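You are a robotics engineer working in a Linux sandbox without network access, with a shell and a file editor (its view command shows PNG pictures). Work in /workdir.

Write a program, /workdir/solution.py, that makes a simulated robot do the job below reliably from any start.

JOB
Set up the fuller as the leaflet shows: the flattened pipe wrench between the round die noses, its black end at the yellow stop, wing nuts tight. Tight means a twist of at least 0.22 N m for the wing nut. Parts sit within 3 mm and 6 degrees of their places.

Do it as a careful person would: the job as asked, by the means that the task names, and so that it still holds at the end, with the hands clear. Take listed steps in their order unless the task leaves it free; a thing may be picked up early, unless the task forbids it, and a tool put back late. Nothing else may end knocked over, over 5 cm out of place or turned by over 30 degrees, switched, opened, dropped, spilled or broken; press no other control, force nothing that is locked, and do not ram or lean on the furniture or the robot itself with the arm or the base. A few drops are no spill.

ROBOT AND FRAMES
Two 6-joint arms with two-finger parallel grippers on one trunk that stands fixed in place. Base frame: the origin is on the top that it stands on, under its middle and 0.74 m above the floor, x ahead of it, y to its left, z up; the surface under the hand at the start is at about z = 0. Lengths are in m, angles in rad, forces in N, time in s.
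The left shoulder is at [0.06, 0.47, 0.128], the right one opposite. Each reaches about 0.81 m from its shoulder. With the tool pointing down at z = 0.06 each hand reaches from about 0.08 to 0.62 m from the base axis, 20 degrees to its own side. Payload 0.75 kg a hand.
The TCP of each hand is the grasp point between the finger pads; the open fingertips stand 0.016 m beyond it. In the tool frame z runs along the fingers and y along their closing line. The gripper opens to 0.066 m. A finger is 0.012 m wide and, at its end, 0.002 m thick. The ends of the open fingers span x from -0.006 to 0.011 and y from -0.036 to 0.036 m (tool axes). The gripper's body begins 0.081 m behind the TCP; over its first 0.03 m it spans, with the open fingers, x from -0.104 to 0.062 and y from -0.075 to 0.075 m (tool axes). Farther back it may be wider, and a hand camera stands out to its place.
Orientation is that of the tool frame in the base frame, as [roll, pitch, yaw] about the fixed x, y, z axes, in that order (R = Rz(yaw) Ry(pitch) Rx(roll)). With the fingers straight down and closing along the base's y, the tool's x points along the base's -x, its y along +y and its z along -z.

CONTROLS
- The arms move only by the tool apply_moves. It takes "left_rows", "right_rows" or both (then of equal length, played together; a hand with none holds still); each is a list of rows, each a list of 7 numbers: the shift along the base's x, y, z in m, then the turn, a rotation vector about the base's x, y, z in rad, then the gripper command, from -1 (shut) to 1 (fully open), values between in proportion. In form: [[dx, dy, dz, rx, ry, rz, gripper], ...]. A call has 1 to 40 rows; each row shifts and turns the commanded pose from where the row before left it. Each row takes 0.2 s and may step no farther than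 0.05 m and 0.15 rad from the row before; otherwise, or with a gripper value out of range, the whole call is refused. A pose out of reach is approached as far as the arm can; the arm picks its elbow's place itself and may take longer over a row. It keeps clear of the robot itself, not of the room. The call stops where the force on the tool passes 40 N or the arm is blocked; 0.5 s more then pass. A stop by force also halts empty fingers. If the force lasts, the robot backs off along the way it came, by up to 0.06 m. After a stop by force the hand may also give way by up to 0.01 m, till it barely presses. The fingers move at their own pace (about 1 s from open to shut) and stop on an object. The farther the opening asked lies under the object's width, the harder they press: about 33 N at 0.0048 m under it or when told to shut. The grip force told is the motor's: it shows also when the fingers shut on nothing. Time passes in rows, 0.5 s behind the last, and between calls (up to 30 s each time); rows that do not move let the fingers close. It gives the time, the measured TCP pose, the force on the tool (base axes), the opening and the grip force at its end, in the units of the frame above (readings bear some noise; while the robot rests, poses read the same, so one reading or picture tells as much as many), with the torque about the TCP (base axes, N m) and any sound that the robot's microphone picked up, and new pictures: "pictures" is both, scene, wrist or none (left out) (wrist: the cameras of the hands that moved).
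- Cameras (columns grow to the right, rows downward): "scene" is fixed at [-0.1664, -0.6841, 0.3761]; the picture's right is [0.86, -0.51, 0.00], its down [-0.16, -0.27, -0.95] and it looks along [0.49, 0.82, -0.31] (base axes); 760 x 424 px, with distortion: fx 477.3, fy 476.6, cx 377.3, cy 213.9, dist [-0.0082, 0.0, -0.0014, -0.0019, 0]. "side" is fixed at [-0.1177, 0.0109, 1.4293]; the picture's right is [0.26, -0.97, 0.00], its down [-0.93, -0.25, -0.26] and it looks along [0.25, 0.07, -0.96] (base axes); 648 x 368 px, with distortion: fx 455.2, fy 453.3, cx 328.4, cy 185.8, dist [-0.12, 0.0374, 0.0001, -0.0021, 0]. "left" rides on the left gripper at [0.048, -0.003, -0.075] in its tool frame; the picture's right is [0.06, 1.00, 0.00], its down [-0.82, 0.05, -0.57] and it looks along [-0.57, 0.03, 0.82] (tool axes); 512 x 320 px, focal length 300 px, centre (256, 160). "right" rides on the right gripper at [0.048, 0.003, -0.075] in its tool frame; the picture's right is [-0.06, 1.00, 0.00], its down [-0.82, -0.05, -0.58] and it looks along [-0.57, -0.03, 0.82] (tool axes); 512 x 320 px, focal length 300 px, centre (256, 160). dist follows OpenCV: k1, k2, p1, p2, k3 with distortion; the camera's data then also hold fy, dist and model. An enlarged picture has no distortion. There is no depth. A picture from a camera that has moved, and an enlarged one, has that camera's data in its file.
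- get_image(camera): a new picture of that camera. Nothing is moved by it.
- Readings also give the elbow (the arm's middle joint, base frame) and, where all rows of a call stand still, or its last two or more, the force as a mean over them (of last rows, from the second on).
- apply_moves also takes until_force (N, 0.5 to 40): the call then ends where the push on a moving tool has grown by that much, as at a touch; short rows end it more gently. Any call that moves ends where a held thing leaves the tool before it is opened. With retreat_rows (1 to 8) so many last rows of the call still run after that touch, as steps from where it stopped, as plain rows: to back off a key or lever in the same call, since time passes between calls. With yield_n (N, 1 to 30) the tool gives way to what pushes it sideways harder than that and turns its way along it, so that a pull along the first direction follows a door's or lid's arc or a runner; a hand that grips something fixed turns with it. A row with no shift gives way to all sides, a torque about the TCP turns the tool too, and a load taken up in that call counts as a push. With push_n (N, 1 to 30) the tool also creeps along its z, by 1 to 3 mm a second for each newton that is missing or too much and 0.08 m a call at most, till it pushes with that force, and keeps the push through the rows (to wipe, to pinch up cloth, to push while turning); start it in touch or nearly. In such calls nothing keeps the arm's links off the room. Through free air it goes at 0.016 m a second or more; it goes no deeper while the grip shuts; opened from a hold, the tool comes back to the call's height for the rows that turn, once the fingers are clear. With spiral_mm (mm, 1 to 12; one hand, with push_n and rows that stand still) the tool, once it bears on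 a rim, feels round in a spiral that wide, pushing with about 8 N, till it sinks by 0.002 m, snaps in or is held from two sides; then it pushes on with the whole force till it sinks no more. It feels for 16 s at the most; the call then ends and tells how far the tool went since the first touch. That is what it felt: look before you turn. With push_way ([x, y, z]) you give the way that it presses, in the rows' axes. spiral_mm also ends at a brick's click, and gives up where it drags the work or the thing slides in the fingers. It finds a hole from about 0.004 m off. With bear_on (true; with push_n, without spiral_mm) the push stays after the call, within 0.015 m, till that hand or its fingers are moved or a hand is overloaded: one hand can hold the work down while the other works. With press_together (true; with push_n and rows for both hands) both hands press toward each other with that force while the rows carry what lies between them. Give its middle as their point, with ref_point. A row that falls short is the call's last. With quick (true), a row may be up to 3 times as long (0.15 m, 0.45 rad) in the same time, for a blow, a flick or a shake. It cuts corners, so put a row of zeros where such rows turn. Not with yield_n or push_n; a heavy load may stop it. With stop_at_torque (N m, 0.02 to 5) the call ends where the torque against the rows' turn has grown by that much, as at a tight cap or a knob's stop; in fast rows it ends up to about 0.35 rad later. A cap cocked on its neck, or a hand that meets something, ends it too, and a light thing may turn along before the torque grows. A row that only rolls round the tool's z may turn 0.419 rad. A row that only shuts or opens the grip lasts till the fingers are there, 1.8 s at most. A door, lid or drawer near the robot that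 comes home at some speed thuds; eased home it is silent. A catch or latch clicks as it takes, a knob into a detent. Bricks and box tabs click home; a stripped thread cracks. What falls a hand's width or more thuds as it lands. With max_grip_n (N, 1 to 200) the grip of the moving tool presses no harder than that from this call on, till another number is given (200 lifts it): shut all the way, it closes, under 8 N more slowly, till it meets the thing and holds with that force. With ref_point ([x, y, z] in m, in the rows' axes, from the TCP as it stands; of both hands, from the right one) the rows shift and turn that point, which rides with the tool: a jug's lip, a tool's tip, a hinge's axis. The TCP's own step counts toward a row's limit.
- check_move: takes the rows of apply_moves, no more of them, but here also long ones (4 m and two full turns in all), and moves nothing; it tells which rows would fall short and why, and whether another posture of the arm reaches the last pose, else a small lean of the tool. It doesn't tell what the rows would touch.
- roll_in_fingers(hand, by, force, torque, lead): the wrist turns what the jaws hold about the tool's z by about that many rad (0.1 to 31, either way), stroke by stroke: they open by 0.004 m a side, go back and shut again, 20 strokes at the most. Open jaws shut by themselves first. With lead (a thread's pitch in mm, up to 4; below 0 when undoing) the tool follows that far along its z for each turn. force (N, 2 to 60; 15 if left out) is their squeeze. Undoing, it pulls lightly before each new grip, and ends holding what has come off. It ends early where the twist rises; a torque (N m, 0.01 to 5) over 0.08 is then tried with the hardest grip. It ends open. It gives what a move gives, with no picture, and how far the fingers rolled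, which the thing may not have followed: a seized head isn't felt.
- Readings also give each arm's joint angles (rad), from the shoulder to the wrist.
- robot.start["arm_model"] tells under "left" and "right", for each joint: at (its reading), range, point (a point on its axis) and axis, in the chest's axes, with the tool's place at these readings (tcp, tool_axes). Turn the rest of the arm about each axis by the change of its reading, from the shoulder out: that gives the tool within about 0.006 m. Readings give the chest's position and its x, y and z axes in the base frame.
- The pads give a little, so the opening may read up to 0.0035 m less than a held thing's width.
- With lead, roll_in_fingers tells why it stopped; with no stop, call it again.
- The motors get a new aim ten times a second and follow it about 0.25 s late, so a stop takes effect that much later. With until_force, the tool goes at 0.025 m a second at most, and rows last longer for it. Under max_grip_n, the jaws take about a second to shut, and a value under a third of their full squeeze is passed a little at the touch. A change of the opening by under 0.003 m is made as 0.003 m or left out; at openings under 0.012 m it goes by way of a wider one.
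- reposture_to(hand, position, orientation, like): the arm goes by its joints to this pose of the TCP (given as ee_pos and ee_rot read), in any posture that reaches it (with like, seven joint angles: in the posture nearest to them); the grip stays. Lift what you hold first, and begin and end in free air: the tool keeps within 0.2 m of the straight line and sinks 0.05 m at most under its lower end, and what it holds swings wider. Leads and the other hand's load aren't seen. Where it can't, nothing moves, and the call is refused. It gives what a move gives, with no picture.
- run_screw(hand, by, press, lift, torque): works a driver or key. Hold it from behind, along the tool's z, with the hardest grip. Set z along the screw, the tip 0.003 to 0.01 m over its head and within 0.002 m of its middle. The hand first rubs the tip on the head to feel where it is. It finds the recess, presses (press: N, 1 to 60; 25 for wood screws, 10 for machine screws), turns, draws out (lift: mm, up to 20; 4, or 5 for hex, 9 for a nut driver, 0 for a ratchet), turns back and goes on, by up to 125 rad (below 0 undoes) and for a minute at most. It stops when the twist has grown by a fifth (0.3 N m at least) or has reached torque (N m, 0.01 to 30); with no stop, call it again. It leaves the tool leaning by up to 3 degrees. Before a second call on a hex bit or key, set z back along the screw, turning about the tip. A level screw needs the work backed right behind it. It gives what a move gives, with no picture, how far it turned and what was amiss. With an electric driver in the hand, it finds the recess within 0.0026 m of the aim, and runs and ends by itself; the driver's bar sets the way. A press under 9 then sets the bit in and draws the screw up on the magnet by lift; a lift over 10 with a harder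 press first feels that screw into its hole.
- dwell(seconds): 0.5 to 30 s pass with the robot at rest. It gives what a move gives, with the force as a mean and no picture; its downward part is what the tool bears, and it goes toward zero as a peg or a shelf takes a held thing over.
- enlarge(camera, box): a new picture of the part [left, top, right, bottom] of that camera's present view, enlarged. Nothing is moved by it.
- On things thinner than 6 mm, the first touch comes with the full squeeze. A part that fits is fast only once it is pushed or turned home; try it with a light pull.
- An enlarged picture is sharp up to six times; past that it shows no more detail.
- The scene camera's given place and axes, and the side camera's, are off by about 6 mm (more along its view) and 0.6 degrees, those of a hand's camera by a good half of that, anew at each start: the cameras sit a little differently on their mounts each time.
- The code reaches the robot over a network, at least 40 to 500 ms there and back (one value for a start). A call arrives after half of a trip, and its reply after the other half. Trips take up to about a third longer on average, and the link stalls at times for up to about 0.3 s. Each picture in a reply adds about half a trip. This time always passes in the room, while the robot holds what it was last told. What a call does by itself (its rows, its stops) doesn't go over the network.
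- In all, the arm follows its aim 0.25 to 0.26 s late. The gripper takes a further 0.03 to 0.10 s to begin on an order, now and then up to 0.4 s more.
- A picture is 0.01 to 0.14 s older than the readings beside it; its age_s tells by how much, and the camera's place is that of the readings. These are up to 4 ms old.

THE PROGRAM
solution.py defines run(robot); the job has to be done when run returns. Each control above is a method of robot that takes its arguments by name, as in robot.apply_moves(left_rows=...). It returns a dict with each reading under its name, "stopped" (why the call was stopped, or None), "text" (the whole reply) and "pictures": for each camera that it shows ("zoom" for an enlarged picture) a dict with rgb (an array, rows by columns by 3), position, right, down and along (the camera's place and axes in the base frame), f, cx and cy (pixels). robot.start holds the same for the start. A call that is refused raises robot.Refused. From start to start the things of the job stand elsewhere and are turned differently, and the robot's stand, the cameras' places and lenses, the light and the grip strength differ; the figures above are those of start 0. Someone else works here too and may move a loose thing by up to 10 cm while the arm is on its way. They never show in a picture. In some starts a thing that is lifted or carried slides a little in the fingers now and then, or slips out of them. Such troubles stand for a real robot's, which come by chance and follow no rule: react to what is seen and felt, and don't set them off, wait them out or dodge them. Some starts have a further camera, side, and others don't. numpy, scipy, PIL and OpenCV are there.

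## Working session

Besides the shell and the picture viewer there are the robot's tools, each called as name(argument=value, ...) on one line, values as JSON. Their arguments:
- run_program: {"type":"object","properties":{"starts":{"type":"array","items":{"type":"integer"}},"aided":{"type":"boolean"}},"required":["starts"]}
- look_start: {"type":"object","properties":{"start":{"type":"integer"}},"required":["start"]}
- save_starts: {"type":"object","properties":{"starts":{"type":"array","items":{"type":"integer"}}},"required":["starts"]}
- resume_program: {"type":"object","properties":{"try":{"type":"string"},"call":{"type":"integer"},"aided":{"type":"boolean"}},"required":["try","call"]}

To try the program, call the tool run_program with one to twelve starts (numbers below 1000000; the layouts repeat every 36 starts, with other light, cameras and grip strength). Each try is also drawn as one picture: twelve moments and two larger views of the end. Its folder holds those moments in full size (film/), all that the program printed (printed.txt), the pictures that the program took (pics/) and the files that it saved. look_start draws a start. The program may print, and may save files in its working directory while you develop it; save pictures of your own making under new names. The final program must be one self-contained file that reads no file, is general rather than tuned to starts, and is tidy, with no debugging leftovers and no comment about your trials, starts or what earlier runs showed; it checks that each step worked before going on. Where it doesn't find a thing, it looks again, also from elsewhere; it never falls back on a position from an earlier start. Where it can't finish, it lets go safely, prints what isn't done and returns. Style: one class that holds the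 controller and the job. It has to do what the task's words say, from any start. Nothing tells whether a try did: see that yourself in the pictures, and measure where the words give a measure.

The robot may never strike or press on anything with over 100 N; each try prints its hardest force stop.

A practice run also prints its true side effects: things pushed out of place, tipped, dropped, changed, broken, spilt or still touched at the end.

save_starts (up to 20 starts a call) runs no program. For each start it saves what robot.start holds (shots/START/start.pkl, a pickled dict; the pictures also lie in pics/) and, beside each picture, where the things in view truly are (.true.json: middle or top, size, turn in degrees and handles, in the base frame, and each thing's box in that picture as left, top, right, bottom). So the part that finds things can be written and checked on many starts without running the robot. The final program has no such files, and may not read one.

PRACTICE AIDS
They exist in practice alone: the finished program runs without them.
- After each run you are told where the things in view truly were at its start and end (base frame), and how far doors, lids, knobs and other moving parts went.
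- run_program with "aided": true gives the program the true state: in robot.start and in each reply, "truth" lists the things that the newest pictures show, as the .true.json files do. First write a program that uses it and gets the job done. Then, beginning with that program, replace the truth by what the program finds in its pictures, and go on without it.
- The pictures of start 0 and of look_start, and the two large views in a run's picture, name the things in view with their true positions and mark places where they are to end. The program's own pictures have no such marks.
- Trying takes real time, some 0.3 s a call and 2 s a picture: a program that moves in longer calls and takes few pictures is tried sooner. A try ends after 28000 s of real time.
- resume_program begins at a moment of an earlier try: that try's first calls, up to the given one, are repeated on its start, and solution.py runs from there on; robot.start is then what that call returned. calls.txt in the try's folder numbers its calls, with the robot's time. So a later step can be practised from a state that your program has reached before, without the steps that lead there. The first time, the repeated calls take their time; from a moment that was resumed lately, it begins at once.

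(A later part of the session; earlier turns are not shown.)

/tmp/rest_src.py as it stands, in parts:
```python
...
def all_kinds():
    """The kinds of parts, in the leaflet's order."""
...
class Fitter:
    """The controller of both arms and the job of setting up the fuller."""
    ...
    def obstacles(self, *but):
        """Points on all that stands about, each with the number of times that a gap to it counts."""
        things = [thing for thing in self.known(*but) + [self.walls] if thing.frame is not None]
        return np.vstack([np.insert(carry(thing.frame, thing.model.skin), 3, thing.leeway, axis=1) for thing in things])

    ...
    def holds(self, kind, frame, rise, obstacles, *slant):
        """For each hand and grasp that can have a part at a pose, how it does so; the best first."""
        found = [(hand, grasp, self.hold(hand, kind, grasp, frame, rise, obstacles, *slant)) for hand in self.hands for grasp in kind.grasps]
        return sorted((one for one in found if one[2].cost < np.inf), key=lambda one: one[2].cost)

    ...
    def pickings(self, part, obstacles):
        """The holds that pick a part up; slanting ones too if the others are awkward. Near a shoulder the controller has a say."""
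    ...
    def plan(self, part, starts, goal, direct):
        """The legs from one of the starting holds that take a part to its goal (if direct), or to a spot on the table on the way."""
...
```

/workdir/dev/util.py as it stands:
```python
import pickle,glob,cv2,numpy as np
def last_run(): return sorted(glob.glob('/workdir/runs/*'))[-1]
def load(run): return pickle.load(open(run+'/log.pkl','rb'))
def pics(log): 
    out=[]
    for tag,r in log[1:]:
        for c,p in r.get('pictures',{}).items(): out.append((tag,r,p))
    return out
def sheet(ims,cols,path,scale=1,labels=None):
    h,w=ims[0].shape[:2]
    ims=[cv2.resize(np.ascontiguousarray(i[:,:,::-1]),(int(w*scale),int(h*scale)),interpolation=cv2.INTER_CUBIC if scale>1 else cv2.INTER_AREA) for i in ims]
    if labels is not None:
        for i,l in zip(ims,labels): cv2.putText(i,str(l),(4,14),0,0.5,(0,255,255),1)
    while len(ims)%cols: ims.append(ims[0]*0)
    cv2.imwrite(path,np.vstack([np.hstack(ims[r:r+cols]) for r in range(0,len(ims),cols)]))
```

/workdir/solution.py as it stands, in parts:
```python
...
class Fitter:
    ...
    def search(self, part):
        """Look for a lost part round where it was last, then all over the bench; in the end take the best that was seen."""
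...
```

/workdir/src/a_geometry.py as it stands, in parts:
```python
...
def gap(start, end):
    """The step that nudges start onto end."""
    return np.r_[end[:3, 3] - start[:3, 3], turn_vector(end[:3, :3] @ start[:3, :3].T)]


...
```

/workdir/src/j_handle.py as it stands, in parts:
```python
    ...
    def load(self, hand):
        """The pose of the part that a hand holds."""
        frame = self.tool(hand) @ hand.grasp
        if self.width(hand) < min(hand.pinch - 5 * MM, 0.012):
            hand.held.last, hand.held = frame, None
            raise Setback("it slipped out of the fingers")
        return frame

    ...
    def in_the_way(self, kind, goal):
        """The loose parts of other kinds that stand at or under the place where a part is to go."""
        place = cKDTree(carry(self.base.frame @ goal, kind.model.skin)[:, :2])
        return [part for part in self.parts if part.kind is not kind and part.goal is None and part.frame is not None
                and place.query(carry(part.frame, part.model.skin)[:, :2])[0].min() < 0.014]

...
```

```bash
cd /workdir; grep -v "base True\|base False" runs/046_start380/trace.txt | cut -c1-200 | awk '/LEG wrench/{f=1} f' | head -90
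```

```text
118 146s LEG wrench left 1.35 True 24.00 10.00 start 0.44 lean 0 
122 156s   sight wrench p0.82 0.52 [ 2.2  4.3  0.3 -1.7 -8.6  4.5]
124 158s   sight wrench p0.78 0.52 [ 0.2  0.2 -0.7 -3.9 -8.   0.4]
127 162s   sight wrench p0.82 0.50 [ 0.2 -0.1 -0.8 -1.1  4.4 -0.1]
128 163s grip wrench [ 0.5 -1.1 -1.3 -0.5  1.1  1.7] 24.00 24.00
130 166s   held wrench 0.49 0.57 SLID 0.57 [ -0.    0.2  -1.6  -0.1 -61.8  -1.2]
130 166s tight route 1.29
133 174s stopped stopped in row 30 (left hand): the held thing left the tool; the commanded pose is now the measured one
133 174s SETBACK the way there is blocked
135 177s CHECKPOINT wrench
153 202s examine [(0.39, [326, -21, 31], [0.1, -1.0, 0.0], 0), (0.15, [298, 10, 73], [-0.4, -0.9, 0.0], 0), (0.15, [210, -45, 41], [-0.3, 0.7, 0.6], 3)]
174 263s examine [(0.4, [326, -21, 31], [0.1, -1.0, 0.0], 0), (0.27, [328, -34, 65], [-0.2, -0.9, -0.5], 8), (0.18, [318, -65, 93], [-0.8, 0.5, 0.4], 4)]
208 348s wrench [(0.2, [321, -7, 0], [0.0, -0.0, 1.0], 0), (0.04, [325, -53, 0], [0.0, 0.0, 1.0], 0)]
242 408s wrench [(0.08, [314, -8, 0], [0.0, 0.0, 1.0], 0), (0.07, [343, -12, 0], [0.0, -0.0, 1.0], 0), (0.07, [315, -36, 0], [-0.0, 0.0, 1.0], 0)]
276 475s wrench [(0.16, [330, -10, 0], [0.0, -0.0, 1.0], 0), (0.04, [220, -41, 0], [-0.0, -0.0, 1.0], 0), (0.03, [331, -54, 1], [0.0, 0.0, 1.0], 0)]
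310 532s CHECKPOINT wrench
310 532s SETBACK no hand can take it
310 532s CHECKPOINT wrench
328 561s examine [(0.39, [326, -21, 30], [0.0, -1.0, 0.0], 0), (0.18, [327, -33, 69], [-0.3, -0.9, -0.4], 4), (0.14, [317, -59, 87], [-0.7, 0.5, 0.4], 0)]
362 642s wrench [(0.19, [321, -7, 0], [0.0, -0.0, 1.0], 0), (0.05, [326, -52, 0], [0.0, 0.0, 1.0], 0)]
396 707s wrench [(0.09, [324, -12, 0], [-0.0, 0.0, 1.0], 0), (0.07, [315, -38, 0], [-0.0, 0.0, 1.0], 0)]
430 772s wrench [(0.16, [330, -9, 0], [0.0, -0.0, 1.0], 0), (0.04, [223, -57, 0], [-0.0, -0.0, 1.0], 0), (0.03, [332, -54, 0], [0.0, 0.0, 1.0], 0)]
464 830s CHECKPOINT wrench
464 830s SETBACK no hand can take it
464 830s CHECKPOINT wrench
482 863s examine [(0.41, [326, -21, 30], [0.1, -1.0, 0.0], 0), (0.12, [311, -44, 60], [0.3, 0.9, 0.4], 20), (0.11, [308, 15, 106], [-0.7, -0.5, 0.5], 20)]
516 943s wrench [(0.2, [324, -7, 0], [0.0, -0.0, 1.0], 0), (0.05, [324, -53, 0], [0.0, 0.0, 1.0], 0)]
550 1008s wrench [(0.1, [311, -18, 0], [0.0, -0.0, 1.0], 0), (0.07, [315, -38, 0], [0.0, 0.0, 1.0], 0)]
584 1073s wrench [(0.15, [330, -10, 0], [0.0, -0.0, 1.0], 0), (0.04, [219, -40, 0], [-0.0, 0.0, 1.0], 0), (0.03, [332, -55, 0], [0.0, 0.0, 1.0], 0)]
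618 1131s CHECKPOINT wrench
618 1131s SETBACK no hand can take it
618 1131s CHECKPOINT wrench
636 1164s examine [(0.41, [326, -21, 30], [0.1, -1.0, 0.0], 0), (0.17, [212, -44, 35], [-0.1, 1.0, 0.1], 16), (0.13, [310, -3, 69], [-0.4, -0.9, 0.1], 2)]
654 1219s examine [(0.44, [326, -21, 31], [0.1, -1.0, -0.0], 0), (0.27, [329, -34, 66], [-0.2, -0.9, -0.4], 6), (0.2, [322, -62, 90], [-0.7, 0.5, 0.4], 5)]
688 1305s wrench [(0.19, [325, -10, 0], [-0.0, 0.0, 1.0], 0), (0.05, [326, -52, 0], [0.0, 0.0, 1.0], 0), (0.03, [322, -83, 0], [-0.0, -0.0, 1.0], 0)]
722 1367s wrench [(0.1, [321, -16, 0], [-0.0, 0.0, 1.0], 0), (0.07, [323, -43, 0], [-0.0, -0.0, 1.0], 0)]
756 1436s wrench [(0.16, [330, -10, 0], [0.0, 0.0, 1.0], 0), (0.04, [221, -40, 0], [-0.0, -0.0, 1.0], 0), (0.03, [331, -54, 1], [0.0, 0.0, 1.0], 0)]
790 1491s CHECKPOINT wrench
790 1491s SETBACK no hand can take it
790 1491s CHECKPOINT wrench
808 1521s examine [(0.41, [326, -21, 30], [0.1, -1.0, 0.0], 0), (0.12, [317, -60, 87], [-0.7, 0.5, 0.4], 1), (0.12, [211, -61, 62], [-0.3, -0.9, 0.4], 5)]
842 1604s wrench [(0.19, [325, -10, 0], [0.0, -0.0, 1.0], 0), (0.05, [326, -51, 0], [0.0, 0.0, 1.0], 0), (0.03, [324, -79, 0], [-0.0, -0.0, 1.0], 0)]
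876 1669s wrench [(0.1, [321, -15, 0], [0.0, 0.0, 1.0], 0), (0.07, [341, -12, 0], [0.0, -0.0, 1.0], 0)]
910 1734s wrench [(0.16, [334, -10, 0], [-0.0, 0.0, 1.0], 0), (0.03, [332, -55, 0], [0.0, 0.0, 1.0], 0)]
944 1791s CHECKPOINT wrench
944 1791s SETBACK no hand can take it
944 1791s CHECKPOINT wrench
962 1824s examine [(0.39, [326, -21, 30], [0.0, -1.0, 0.0], 0), (0.16, [211, -43, 38], [-0.0, 1.0, 0.1], 20), (0.12, [316, -61, 89], [-0.7, 0.5, 0.4], 1)]
980 1871s examine [(0.43, [326, -21, 30], [0.1, -1.0, 0.0], 0), (0.28, [329, -34, 66], [-0.2, -0.9, -0.5], 6), (0.19, [321, -62, 89], [-0.7, 0.5, 0.4], 1)]
1014 1956s wrench [(0.19, [325, -9, 0], [-0.0, 0.0, 1.0], 0), (0.04, [327, -52, 0], [0.0, 0.0, 1.0], 0), (0.03, [323, -82, 0], [-0.0, -0.0, 1.0], 0)]
1048 2015s wrench [(0.1, [321, -16, 0], [0.0, 0.0, 1.0], 0), (0.07, [316, -38, 0], [-0.0, 0.0, 1.0], 0)]
1082 2081s wrench [(0.16, [333, -10, 0], [0.0, -0.0, 1.0], 0), (0.04, [222, -39, 0], [-0.0, -0.0, 1.0], 0), (0.03, [332, -55, 1], [0.0, 0.0, 1.0], 0)]
1116 2136s CHECKPOINT wrench
1116 2136s SETBACK no hand can take it
1116 2136s CHECKPOINT wrench
1134 2164s examine [(0.42, [326, -21, 30], [0.1, -1.0, 0.0], 0), (0.17, [327, -33, 68], [-0.2, -0.9, -0.4], 9), (0.16, [211, -43, 37], [-0.1, 1.0, 0.1], 19)]
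1152 2215s examine [(0.46, [326, -21, 31], [0.1, -1.0, -0.0], 0), (0.27, [329, -34, 65], [-0.2, -0.9, -0.5], 5), (0.19, [302, -59, 106], [-0.7, -0.5, -0.5], 13)]
1186 2300s wrench [(0.19, [321, -7, 0], [0.0, -0.0, 1.0], 0), (0.05, [327, -51, 0], [0.0, 0.0, 1.0], 0), (0.03, [322, -82, 0], [-0.0, -0.0, 1.0], 0)]
1220 2361s wrench [(0.1, [321, -16, 0], [0.0, 0.0, 1.0], 0), (0.07, [315, -36, 0], [0.0, 0.0, 1.0], 0)]
1254 2425s wrench [(0.16, [333, -9, 0], [0.0, -0.0, 1.0], 0), (0.04, [226, -56, 0], [-0.0, 0.0, 1.0], 0), (0.03, [332, -55, 1], [0.0, 0.0, 1.0], 0)]
1294 2486s END cpu 613.08
```

```bash
cd /workdir; python3 - <<'E'
import cv2,glob,numpy as np
fs=sorted(glob.glob('runs/046_start383/s0067_exam*'))+sorted(glob.glob('runs/046_start383/s0135_*'))[:1]+sorted(glob.glob('runs/046_start380/s0153_exam*'))+sorted(glob.glob('runs/046_start380/s0174_exam*'))[:2]
print(fs)
ims=[cv2.imread(f) for f in fs]
while len(ims)%3: ims.append(ims[0]*0)
cv2.imwrite('/tmp/s.jpg',np.vstack([np.hstack(ims[i:i+3]) for i in range(0,len(ims),3)]))
E
cat src/g_find.py
```

```text
['runs/046_start383/s0067_exam0.jpg', 'runs/046_start383/s0067_exam1.jpg', 'runs/046_start383/s0067_exam2.jpg', 'runs/046_start383/s0135_sight_short_die_p0.92.jpg', 'runs/046_start380/s0153_exam0.jpg', 'runs/046_start380/s0153_exam1.jpg', 'runs/046_start380/s0153_exam2.jpg', 'runs/046_start380/s0174_exam0.jpg', 'runs/046_start380/s0174_exam1.jpg']

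    # ------------------------------------------------------------ finding things

    def known(self, *but):
        return [thing for thing in self.things if thing.frame is not None and not any(thing is one for one in but)]

    def others(self, *but):
        """Model and pose of everything that is known to stand about."""
        return [(thing.model, thing.frame) for thing in self.known(*but)]

    def accept(self, part, find):
        part.frame, part.floor, part.play = find.frame, find.floor, find.play

    def sight(self, part, view, reach, least):
        """Fit a part anew near where it is believed to be. Tells whether it is there."""
        others = self.others(part)
        starts = [part.frame] + [frame for _, frame in slide(view, part.model, part.frame, reach, others, 2)]
        fits = [rate(view, part.model, start, others, part.floor, part.play, (reach / 3, reach / 4, 5, 3, 2, 2)) for start in starts]
        found = max(fits, key=lambda one: one.score)
        self.snap(view, "sight %s p%.2f" % (part.name, found.painted), part.model, found.frame, others, found.score, gap(part.frame, found.frame))  # dev
        if found.score > least:
            part.frame = found.frame
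        return found.score > least

    def find_base(self, views):
        """Find the base in the views and calibrate both arms on it."""
        kind = kind_of(self.base.model, BLUE)
        finds = [(find, view) for view in views for find in spot([view], kind, [], kind.stances)[:1]]
        for find, first in sorted(finds, key=lambda one: -one[0].score)[:3]:
            self.base.frame = heading(raised(find.frame, -find.frame[2, 3]))
            self.errors[:] = 0
            for reach in (45, 15):
                self.doubt, anchored = np.diag(ALL_ERRORS ** 2), set()
                for view in sorted(views, key=lambda view: view is not first):
                    self.forget(view.hand, 9)
                    view.frame = self.tool(view.hand, view.joints) @ view.hand.mount
                    if coverage(view, self.base.model, self.base.frame)[1] > 0.25 and self.anchor(view, (), reach, CONVINCING if reach > 15 else FAINT):
                        anchored.add(view.hand.name)
            for view in views:
                self.forget(view.hand, 9)
                view.frame = self.tool(view.hand, view.joints) @ view.hand.mount
            if len(anchored) == 2:
                self.walls.frame = self.base.frame
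                return True
        self.base.frame = None
        return False

    def find_rack(self, views):
        """Find the rack in the views, and with it the dies that stand in it."""
        full = kind_of(rack_shape([(self.kinds[name].model, slot) for name, slot in RACK_SLOTS.items()]), WOOD)
        for find in spot(views, full, self.others(), full.stances)[:1]:
            self.trace("rack", find.score)  # dev
            if find.score > FAINT:
                self.rack.frame = find.frame
                for part in self.parts:
                    if part.name in RACK_SLOTS:
                        part.frame, part.floor = find.frame @ RACK_SLOTS[part.name], RACK_SLOTS[part.name][2, 3]

    def find_parts(self, views):
        """Look in the views for whatever is not known to be anywhere, standing upright."""
        if self.leaflet.frame is None:
            self.leaflet.frame = find_leaflet(views)
        if self.rack.frame is None:
            self.find_rack(views)
        for name in ("guide", "wrench", "stock rest", "wing nut", "sleeve"):
            kind, missing = self.kinds[name], [part for part in self.parts if part.name == name and part.frame is None]
            finds = spot(views, kind, self.others(), kind.stances[:1], len(missing)) if missing else []
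            self.trace_finds(name, finds)  # dev
            for part, find in zip(missing, finds):
                if find.score > FAINT:
                    self.accept(part, find)

    def outlook(self, hand, place, roll):
        """The posture that has the tool over a place, with the camera looking down and out at this roll of the wrist."""
        joints = self.joints_for(hand, pose(place, DOWN))
        joints[5] = roll
        return self.nearest_joints(hand, self.tool(hand, joints) @ spun(Y * 8 * DEG))

    def look_round(self, hand, place):
        """Views all round from over a place. The first of them also calibrate the hand's camera."""
        shots = []
        self.make_room(hand)
        for roll in np.arange(-150, 151, 60) * DEG * (1 if hand.joints[5] < 0 else -1):
            if shots:
                self.glide(hand, [self.outlook(hand, place, roll)], 0.04)
            else:
                self.travel(hand, self.outlook(hand, place, roll))
            shots.append((self.picture(hand), hand.joints))
        if hand.table is None:
            pictures = [picture for picture, _ in shots]
            hand.mount, hand.table = fit_mount(pictures, hand.mount, OPEN), table_colour(pictures)
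        return [self.view(hand, picture, joints, OPEN) for picture, joints in shots]

    def survey(self, wanted):
        """Look over the bench with both hands, from one place after another, until the wanted parts are found."""
        for x, y, z in OUTLOOKS:
            views = []
            for hand in self.hands:
                with suppress(Setback):
                    views += self.look_round(hand, (x, y * hand.side, z))
            if self.base.frame is not None or self.find_base(views):
                self.find_parts(views)
                for part in wanted:
                    if part.frame is None and (self.rack.frame is not None or part.name not in RACK_SLOTS):
                        self.follow(part, spot(views, part.kind, self.others(), part.kind.stances))
                if all(part.frame is not None for part in wanted):
                    return

    def vantages(self, place, distance):
        """Hands and postures that have a place in view from a distance: the easiest first, and each from another side."""
        obstacles, options, eyes = self.obstacles(), [], []
        for hand, yaw, tilt, farther in itertools.product(self.hands, np.arange(0, 360, 30), (0, 20, -20, 40, -30), (0, 0.3)):
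            axes = turn(Z * yaw * DEG) @ DOWN @ turn(Y * tilt * DEG)
            frame = pose(place - axes @ carry(hand.mount, (1 + farther) * distance * (Z - 0.15 * Y)), axes)
            options.append((self.strain(hand, frame) + ((tilt - 10) / 20) ** 2 + 20 * farther, hand, frame))
        for cost, hand, frame in sorted(options, key=lambda option: option[0]):
            eye = (frame @ hand.mount)[:3, 3]
            if cost < np.inf and all(length(eye - other) > distance / 3 for other in eyes) and clearance(frame, OPEN, obstacles) > 0.03:
                eyes.append(eye)
                yield hand, self.joints_for(hand, frame)

    def views_of(self, place, distance, count):
        """Views of a place from so many sides, each taken when it is asked for."""
        for hand, joints in itertools.islice(self.vantages(place, distance), count + 3):
            with suppress(Setback):
                if count:
                    self.make_room(hand)
                    self.travel(hand, joints)
                    count -= 1
                    yield self.look(hand)

    def examine(self, part, place):
        """Look round a place on the table from three sides. Gives the finds of a part's kind there, best first.
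        A find counts for more where it lies flat on the table, the same way up as the part was, and near where it was."""
        kind, views, others = part.kind, list(self.views_of(place * (1, 1, 0), 0.27, 3)), self.others()
        finds = spot(views, kind, others, kind.stances)
        finds += scrutinise(views, kind, others, kind.stances) + scrutinise(views, kind, others, kind.tumbles)
        nests = [raised(self.base.frame @ goal, share * kind.entry) for goal in kind.goals for share in (0, 0.6)]
        for nest in nests + [part.home] if views and part.home is not None else ():
            for axis in (0 * X, X, -X, Y, -Y) if length(nest[:2, 3] - place[:2]) < 0.15 or nest is part.home else ():
                finds.append(settle(views, kind.model, nest @ spun((8 if nest is part.home else 14) * DEG * axis), others))
        finds = [find for find in finds if on_bench(carry(find.frame, kind.model.middle)) and sunk(kind.model, find.frame, others) < 0.1]
        for find in finds:
            upright, away = (1, np.inf) if part.last is None else (part.last[2, 2], length(gap(part.last, find.frame)[:2]))
            find.score += 0.03 * (find.play == 1) + 0.06 * upright * find.frame[2, 2] + 0.05 * np.exp(-(away / 0.08) ** 2)
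        self.trace_finds("examine", distinct(kind, finds), views, kind, others)  # dev
        return distinct(kind, finds)

    def follow(self, part, leads):
        """Examine the likeliest leads, and those that turn up on the way, until the part is plain to see."""
        for _ in range(3):
            leads = [lead for lead in distinct(part.kind, leads) if lead.score > DOUBTFUL - 0.05
                     and all(apart(part.kind, lead.frame, seen.frame) > 0.04 for seen in part.examined)]
            if leads and part.frame is None:
                finds = self.examine(part, carry(leads[0].frame, part.model.middle))
                central = [find for find in finds if length(gap(leads[0].frame, find.frame)[:2]) < 0.08]
                part.examined += central + [Record(score=0.0, frame=leads[0].frame)]
                leads += finds
                if finds and finds[0].score > CONVINCING + 0.06:
                    self.accept(part, finds[0])

    def search(self, part):
        """Look for a lost part round where it was last, then all over the bench; in the end take the best that was seen."""
        part.examined = []
        if part.last is not None:
            self.follow(part, [Record(score=1.0, frame=part.last)])
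        if part.frame is None:
            self.survey([part])
        for find in distinct(part.kind, part.examined)[:1]:
            if part.frame is None and find.score > FAINT:
                self.accept(part, find)
        if part.frame is None:
            raise Setback("it is nowhere to be seen")
```

View /tmp/s.jpg

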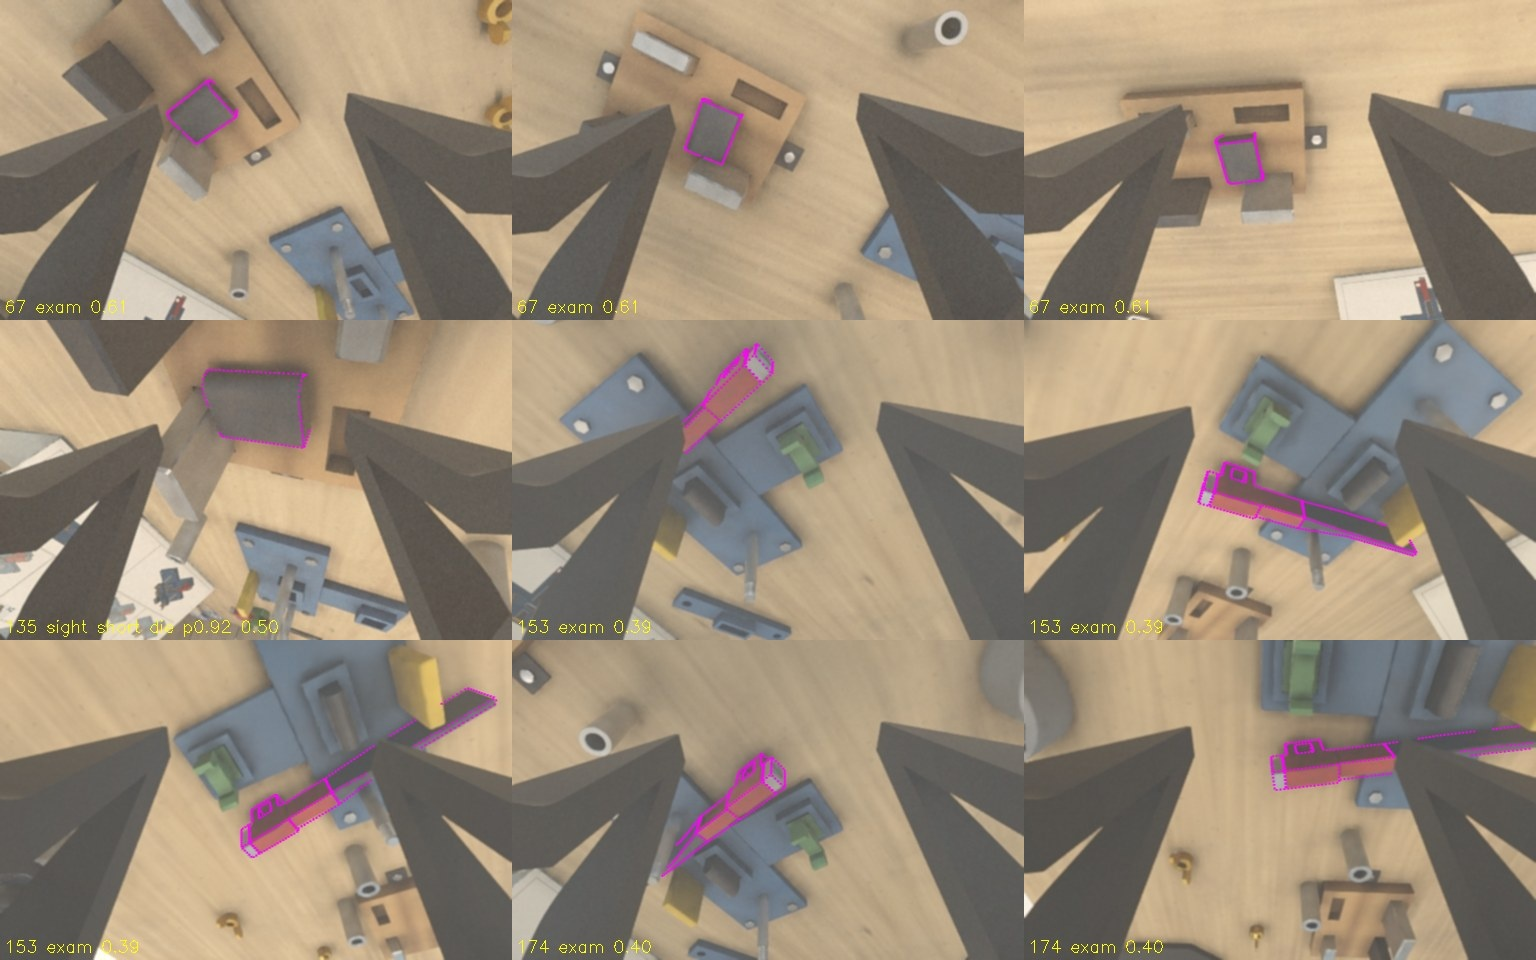

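```bash
cd /workdir; python3 - <<'E'
import glob,re,os
tot=0;sl=0
for d in sorted(glob.glob('runs/0[2-4]*_start*')):
    n=int(d[5:8])
    if n<24 or not os.path.exists(d+'/trace.txt'): continue
    L=open(d+'/trace.txt').read().splitlines()
    if not any('rack' in l for l in L[:6]): continue
    if 'x_drop' in open(d+'/solution.py').read() or 'DROP' in open(d+'/solution.py').read(): tag='(inj)'
    else: tag=''
    tot+=1
    ev=[];cur=None;last=-9
    for i,l in enumerate(L):
        if ' LEG ' in l: cur=re.search(r'LEG (.*?) (left|right) \S+ (\S+) (\S+)',l).groups()
        if ('left the tool' in l or 'slipped' in l) and i-last>3:
            last=i
            nxt=next((x for x in L[i:i+8] if 'examine' in x),'')
            m=re.search(r'\[\((.*?)\)',nxt)
            row=re.search(r'row (\d+)',l)
            ev.append('   %s w%s row%s -> %s'%(cur[0],cur[3][:2],row and row.group(1),m.group(1) if m else '?'))
    if ev:
        sl+=1; print(d[5:],tag,open(d+'/printed.txt').read().strip()[:60]); print('\n'.join(ev))
print(tot,sl)
E
```

```text
024_start37  
   stock rest w42 row5 -> ?
   sleeve w22 row5 -> ?
024_start40  
   short die w44 row5 -> ?
024_start41  Not done: long die (long die: no hand can take it).
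   wing nut w44 row5 -> ?
   wing nut w44 row5 -> ?
   long die w44 row4 -> ?
025_start102  Not done: wing nut, long die (wing nut: it is not where it w
   guide w25 row28 -> ?
025_start84  Not done: wing nut, long die (wing nut: it is not where it w
   wing nut w44 row7 -> ?
   wing nut w20 row6 -> ?
025_start85  
   wing nut w20 row5 -> ?
027_start37 (inj) Not done: short die, stock rest, wrench, sleeve, guide, wing
   short die w44 rowNone -> 0.56, [248, -303, 5], [-0.0, -0.1, 1.0], 4
027_start40 (inj) Not done: wrench, sleeve, guide, wing nut, long die (wrench:
   short die w44 rowNone -> 0.74, [295, -251, 3], [-0.0, 0.0, 1.0], 2
   stock rest w42 rowNone -> 0.48, [257, 361, 0], [-0.0, 0.0, 1.0], 0
   wrench w24 rowNone -> 0.51, [57, 99, 1], [-0.0, 0.0, 1.0], 0
   wrench w24 row5 -> 0.46, [83, 69, 13], [0.0, 0.0, -1.0], 0
027_start42 (inj) Not done: long die (long die: no hand can take it).
   short die w44 rowNone -> 0.65, [303, -303, 8], [0.0, -0.3, 1.0], 2
   stock rest w42 rowNone -> 0.54, [191, 59, 0], [0.0, -0.0, 1.0], 0
   wrench w24 rowNone -> 0.54, [411, 307, -2], [-0.0, -0.0, 1.0], 0
   sleeve w22 rowNone -> 0.57, [534, -358, -1], [0.0, 0.0, 1.0], 0
   sleeve w22 rowNone -> 0.64, [138, 61, 11], [-1.0, -0.0, 0.0], 0
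   guide w55 rowNone -> 0.65, [179, 208, -1], [0.0, 0.0, 1.0], 0
   wing nut w20 rowNone -> 0.63, [242, -203, 0], [0.0, -0.0, 1.0], 0
   wing nut w44 rowNone -> 0.65, [221, -278, 0], [0.0, -0.0, 1.0], 0
   long die w44 rowNone -> 0.58, [359, -378, 69], [-0.1, -0.0, -1.0], 4
027_start46 (inj) 
   short die w44 rowNone -> 0.66, [250, -203, 14], [-0.0, -0.0, 1.0], 14
   stock rest w42 rowNone -> 0.51, [103, 131, 0], [-0.0, -0.0, 1.0], 0
   wrench w24 rowNone -> 0.49, [282, 331, 1], [-0.0, -0.0, 1.0], 0
   sleeve w22 rowNone -> 0.62, [283, 245, 11], [-1.0, -0.0, -0.0], 0
   sleeve w22 rowNone -> 0.54, [202, -51, 11], [-1.0, -0.0, -0.0], 0
   guide w55 rowNone -> 0.63, [331, 535, -1], [0.0, -0.0, 1.0], 0
   wing nut w20 rowNone -> 0.58, [134, -290, 0], [-0.0, 0.0, 1.0], 0
   wing nut w44 rowNone -> 0.54, [96, -195, 0], [-0.0, 0.0, 1.0], 0
   long die w14 rowNone -> 0.44, [319, -307, 23], [-0.0, -1.0, 0.2], 2
030_start109  
   sleeve w22 row5 -> 0.65, [262, -187, 11], [-1.0, -0.0, 0.0], 0
   sleeve w22 row6 -> 0.71, [239, -499, 14], [1.0, 0.0, -0.0], 1
   wing nut w20 row5 -> 0.6, [83, -291, 0], [0.0, -0.0, 1.0], 0
035_start111  DEV LIMIT
   wrench w24 row32 -> 0.61, [360, 295, 1], [-0.0, 0.0, 1.0], 0
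041_start216  
   wing nut w20 row5 -> 0.52, [90, -252, 0], [0.0, -0.0, 1.0], 0
041_start219  
   wrench w24 row15 -> 0.55, [149, 212, -1], [-0.0, 0.0, 1.0], 0
041_start221  
   guide w55 row5 -> 0.75, [419, 208, 0], [0.0, 0.0, 1.0], 0
041_start223  
   sleeve w22 row10 -> 0.68, [275, -141, 0], [-0.0, 0.0, 1.0], 0
041_start226  DEV LIMIT
   guide w55 row5 -> 0.79, [332, 536, -1], [0.0, 0.0, 1.0], 0
   wing nut w20 row5 -> 0.55, [96, -195, 0], [-0.0, -0.0, 1.0], 0
041_start230  
   guide w55 row9 -> 0.68, [234, 212, 0], [-0.0, 0.0, 1.0], 0
   long die w14 row4 -> 0.78, [372, -279, 2], [0.0, 0.0, 1.0], 2
041_start233  
   short die w44 row5 -> 0.71, [310, -143, 12], [0.2, 0.4, 0.9], 2
046_start360  DEV LIMIT
   wrench w24 row5 -> 0.72, [356, 508, 0], [-0.0, 0.0, 1.0], 0
   long die w44 row1 -> 0.72, [387, 400, 7], [-1.0, -0.0, -0.0], 0
   long die w44 row4 -> 0.7, [410, 322, 8], [-1.0, -0.0, -0.0], 0
   wrench w24 row5 -> 0.28, [266, 123, 46], [-0.1, 0.0, 1.0], 31
   wrench w24 row19 -> ?
046_start370  
   wrench w24 row6 -> 0.64, [266, 359, 1], [-0.0, -0.0, 1.0], 0
046_start380  Not done: wrench, sleeve, guide, wing nut, long die (wrench:
   wrench w24 row30 -> 0.39, [326, -21, 31], [0.1, -1.0, 0.0], 0
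046_start382  
   short die w44 row1 -> 0.78, [305, -253, 3], [0.1, 0.0, 1.0], 2
   wing nut w20 row6 -> 0.52, [163, -249, 15], [0.0, -0.8, -0.6], 0
   wing nut w44 row5 -> 0.66, [137, -174, 0], [-0.0, -0.0, 1.0], 0
046_start383  Not done: short die, stock rest, wrench, sleeve, guide, wing
   short die w44 row7 -> 0.61, [302, -207, 21], [1.0, 0.0, 0.1], 14
046_start384  
   wing nut w20 row5 -> 0.74, [285, -164, 0], [-0.0, -0.0, 1.0], 0
046_start385  
   long die w44 row3 -> 0.62, [332, 31, 52], [-0.0, -0.0, 1.0], 52
68 26
```

```bash
cd /workdir; grep -n "def refit" -A22 src/c_vision.py; cat dev/t_plan.py | head -40; ls runs/046_start360/c11*.pkl; cat dev/x_drop.py
```

```text
190:def refit(view, model, expected, firm, loose, others, guesses=()):
191-    """The model fitted where it is expected under the firm prior; or round there under the loose one, if that fits clearly better."""
192-    stayed = fit(view, model, expected, expected, firm, (5, 3, 2, 2), others)
193-    starts = [expected, *guesses] + [frame for _, frame in slide(view, model, expected, 30, others, 2)]
194-    moved = max((fit(view, model, start, expected, loose, (12, 8, 5, 3, 2, 2), others) for start in starts), key=lambda one: one.support)
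195-    stayed.note = moved.note = "%.2f %.2f%s" % (stayed.support, moved.support, " SLID" * bool(moved.support > stayed.support + 0.08))  # dev
196-    return moved if moved.support > stayed.support + 0.08 else stayed
197-
198-
199-def rate(view, model, frame, others, floor=0.0, play=1, reaches=(5, 3, 2, 2)):
200-    """A model fitted near a pose, standing on a floor and tilting by about play degrees, and how convincing that is."""
201-    prior = spread_of([8 * MM] * 2, 2 * MM, [play * DEG] * 2, 8 * DEG)
202-    found = fit(view, model, frame, raised(frame, floor - lowest(model, frame)), prior, reaches, others)
203-    painted, found.shown = coverage(view, model, found.frame, others)
204-    found.score = found.support * np.sqrt(painted)
205-    found.painted = painted  # dev
206-    return found
207-
208-
209-def confirm(views, model, frame, others, floor=0.0, play=1):
210-    """A find: the score of a pose over all views that show it, and that pose as the best of them sees it."""
211-    fits = []
212-    for view in views:
exec(open('/workdir/dev/v.py').read())
import json
NM={'guide':'guide','stock rest':'rest','wrench':'wrench','sleeve':'sleeve','wing nut':'nut','short die':'short','long die':'long'}
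def truth_of(s):
    T={}
    for f in glob.glob(f'/workdir/shots/{s}/pics/*.true.json'):
        d=json.load(open(f)); d=d if isinstance(d,list) else d.get('things',d.get('truth'))
        for t in d: T[(t['name'],round(t['centre'][0],2),round(t['centre'][1],2))]=t
    return truth_frames({'truth':list(T.values())})
F0=None
for s in sys.argv[1:]:
    st=pickle.load(open(f'/workdir/shots/{s}/start.pkl','rb')); F=Fitter(Record(start=st)); TR=truth_of(s); t0=time.time()
    used=set()
    for p in F.parts:
        for i,(n,T) in enumerate(TR):
            if n==NM[p.name] and i not in used: p.frame=T; used.add(i); break
    D=dict(TR)
    if 'short' not in D and 'long' in D: D['short']=pose(D['long'][:3,3]+[-.07,.08,0]); D['rack']=pose(D['long'][:3,3]*[1,1,0]+[-.035,.04,0])
    if 'rack' not in D: print(s,'no rack'); continue
    F.rack.frame=D['rack']; F.base.frame=pose(D['short'][:3,3]*[1,1,0]+[.031,.28,0]); F.leaflet.frame=D.get('leaflet')
    for p in F.parts:
        if p.name in RACK_SLOTS: p.frame=F.rack.frame@RACK_SLOTS[p.name]
    out=[]; F.allowed=lambda *a:True
    for name,kind in F.kinds.items():
        goals=list(kind.goals); parts=[p for p in F.parts if p.name==name and p.frame is not None]
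        if len(parts)<len(goals): out.append(name[:5]+':unseen')
        n=0
        while parts and n<6:
            n+=1
            L=[(leg,p,i) for p in parts for i,g in enumerate(goals) for leg in F.plan(p,F.pickings(p,F.obstacles(p)),g,True)]
            if not L: out.append(name[:5]+':NONE'); break
            leg,p,i=min(L,key=lambda x:x[0].cost); p.frame=leg.end.frame
            tl=np.degrees(np.arccos(-(leg.start.frame@leg.grasp.frame)[2,2].clip(-1,1)))
            if leg.cost>(2.5 if leg.goal is not None else 0): out.append('%s:%s%s%.0f/%.0f(%.1f)'%(name[:5]+(' lean%d'%leg.start.lean if leg.start.lean else ''),leg.hand.name[0],'>' if leg.goal is not None else '~',tl,leg.grasp.width*1e3,leg.cost))
            if leg.goal is not None: goals.pop(i); parts=[q for q in parts if q is not p]; p.leeway=3
    print(s,'%.0fs'%(time.time()-t0),' '.join(out),flush=True)
runs/046_start360/c1106.pkl
runs/046_start360/c1140.pkl
runs/046_start360/c1148.pkl
runs/046_start360/c1167.pkl
MAX_CALLS, MAX_TIME = 2000, 4000
_pick = Fitter.pick
RNG = None
DROPPED = set()
def _pick2(F, part, leg, rise):
    global RNG
    if RNG is None: RNG = np.random.default_rng(int(abs(F.base.frame[0, 3]) * 1e7) % 100000)
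    _pick(F, part, leg, rise)
    if id(part) not in DROPPED and rise > 0.01:
        DROPPED.add(id(part)); hand = leg.hand
        up = RNG.uniform(0, 0.08); way = unit((leg.end.frame[:3, 3] - F.tool(hand)[:3, 3]) * (1, 1, 0)) * max(up - 0.05, 0)
        F.line(hand, nudged(F.tool(hand), way + Z * up), 0.02)
        F.trace("INJECT", part.name, up * 1e3, F.load(hand)[:3, 3] * 1e3)
        F.set_opening(hand, min(hand.pinch + 0.008, OPEN)); F.set_opening(hand, 0)
Fitter.pick = _pick2
def _tight(F, nut): nut.tight = True
Fitter.tighten = _tight
```

```bash
cd /workdir; cat > dev/t_state.py <<'E'
exec(open('/workdir/dev/v.py').read())
def state(run, call):
    F = Fitter.__new__(Fitter); vars(F).update(pickle.load(open('/workdir/runs/%s/c%04d.pkl'%(run,call),'rb')))
    F.kinds=all_kinds_cached()
    for p in F.parts:
        old=p.kind; p.kind=F.kinds[p.name]; p.model=p.kind.model
        if p.goal is not None: p.goal=min(p.kind.goals,key=lambda g:abs(g-p.goal).sum())
    F.allowed=lambda *a:True; F.make_room=lambda h:None; F.trace=lambda *a:None
    return F
_K=[]
def all_kinds_cached():
    if not _K: _K.append(all_kinds())
    return _K[0]
def tilt_of(h): return np.degrees(np.arccos(-(h.frame@h.grip)[2,2].clip(-1,1)))
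E
cat dev/v.py | head -20; cat > /tmp/t1.py <<'E'
exec(open('/workdir/dev/t_state.py').read())
F=state('046_start360',1148)
p=[p for p in F.parts if p.name=='wrench'][0]; ob=F.obstacles(p)
print(gap(F.base.frame@p.kind.goals[0],p.frame)*1e3)
S=F.pickings(p,ob); print([(h.name,round(s.cost,1),round(tilt_of(s))) for h,g,s in S[:6]])
E_=F.holds(p.kind,F.base.frame@p.kind.goals[0],p.kind.entry+.012,ob); print([(h.name,round(s.cost,1),round(tilt_of(s))) for h,g,s in E_[:6]])
L=sorted(F.plan(p,S,p.kind.goals[0],True),key=lambda l:l.cost); print([(l.hand.name,round(l.cost,1),l.goal is not None) for l in L[:8]])
print(F.mishaps, len(F.shunned))
print([ (q.name, q.goal is None) for q in F.in_the_way(p.kind,p.kind.goals[0])])
E
python3 /tmp/t1.py; sed -n 453,462p runs/046_start360/trace.txt | cut -c1-200
```

```text
import sys,time; sys.path.insert(0,'/workdir/dev')
from util import *
for f in('a_geometry','b_models','c_vision'): exec(compile(open(f'/workdir/src/{f}.py').read(),f,'exec'))
def tool_of(r,h): return pose(r[h+'_ee_pos'],Rotation.from_euler('xyz',r[h+'_ee_rot']).as_matrix())
def hand_pics(L,h): return [(tag,r,r['pictures'][h] if h in r['pictures'] else r['pictures']['zoom']) for tag,r in L[1:] if h in r.get('pictures',{}) or ('zoom' in r.get('pictures',{}) and r.get('hand')==h and tag[0]=='Z')]
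def draw(view,items,sc=1,others=()):
    im=np.clip(255*(np.clip(view.rgb,0,9)*np.array([.72,.6,.44]))**0.8,0,255).astype(np.uint8); im=cv2.resize(im,None,fx=sc,fy=sc,interpolation=cv2.INTER_CUBIC)
    for m,T in items:
        for u in (outline(view,m,T,others).pixels+.5)*sc-.5: cv2.circle(im,(int(u[0]*16),int(u[1]*16)),8,(255,0,255),-1,cv2.LINE_AA,4)
    return im
def setup(L,h):
    P=[x for x in hand_pics(L,h) if x[2]['f']<301 and x[1][h+'_width']>0.064]
    m0=inverse(tool_of(P[0][1],h))@camera_of(P[0][2]); m=fit_mount([p for _,_,p in P[:6]],m0,0.066)
    px=np.vstack([p['rgb'][:90:3,::3].reshape(-1,3) for _,_,p in P[:9]]).astype(float); k=(px[:,0]>px[:,2]*1.08)
    return m0,m,table_colour([p for _,_,p in P[:9]])
_src=''.join(open(f).read() for f in sorted(glob.glob('/workdir/src/[d-y]*.py'))); open('/tmp/rest_src.py','w').write(_src); exec(compile(_src,'/tmp/rest_src.py','exec'))
def truth_frames(st):
    out=[]
    for t in st['truth']:
        n=t['name']; k={'die guide':('guide',90),'stock rest':('rest',90),'flattened pipe wrench':('wrench',-90),'spacer sleeve':('sleeve',0),'wing nut':('nut',0),'short round-nosed die':('short',90),'long round-nosed die':('long',90),'leaflet':('leaflet',90)}.get(n)
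[ -2.4556457   -0.72012843   0.283772   -12.07576514  -7.7648457
 -26.53702769]
[('left', np.float64(0.8), 10), ('left', np.float64(1.7), 20), ('left', np.float64(1.8), 1), ('left', np.float64(2.0), 10)]
[('left', np.float64(0.2), 10), ('left', np.float64(0.7), 20), ('left', np.float64(0.9), 0), ('left', np.float64(1.1), 10), ('left', np.float64(2.2), 10)]
[('left', np.float64(9.7), False), ('left', np.float64(9.7), False), ('left', np.float64(9.7), False), ('left', np.float64(9.7), False), ('left', np.float64(9.7), False), ('left', np.float64(9.8), False), ('left', np.float64(9.8), False), ('left', np.float64(9.8), False)]
Counter() 0
[]
1140 2122s   SITS long die 0.73 0.74 off 0.7 0.73 [-0.   0.  -0.7 -0.3 -1.8  3.2]
1140 2122s CHECKPOINT long die
1144 2129s   base True 0.56 [ 0.1  0.1  0.1  0.4 -0.5 -0.8]
1144 2129s   SITS wrench 0.42 0.51 SLID off 3.6 0.51 [ -2.4  -1.   -1.   12.4  -7.4 -33.1]
1148 2132s   base True 0.62 [ 0.1  0.1  0.1  0.1 -0.5  0.2]
1148 2132s   SITS wrench 0.43 0.60 SLID off 3.3 0.60 [ -2.5  -0.7   0.3 -12.1  -7.8 -26.5]
1148 2132s CHECKPOINT wrench
1150 2132s LEG wrench left 9.72 False 24.00 10.00 start 0.79 lean 0 
1154 2141s   sight wrench p0.92 0.59 [  0.7  -0.9   0.3   1.6   8.  -20.8]
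1156 2144s   sight wrench p0.91 0.53 [-0.6  0.3 -1.1 -1.   6.4  3.8]
```

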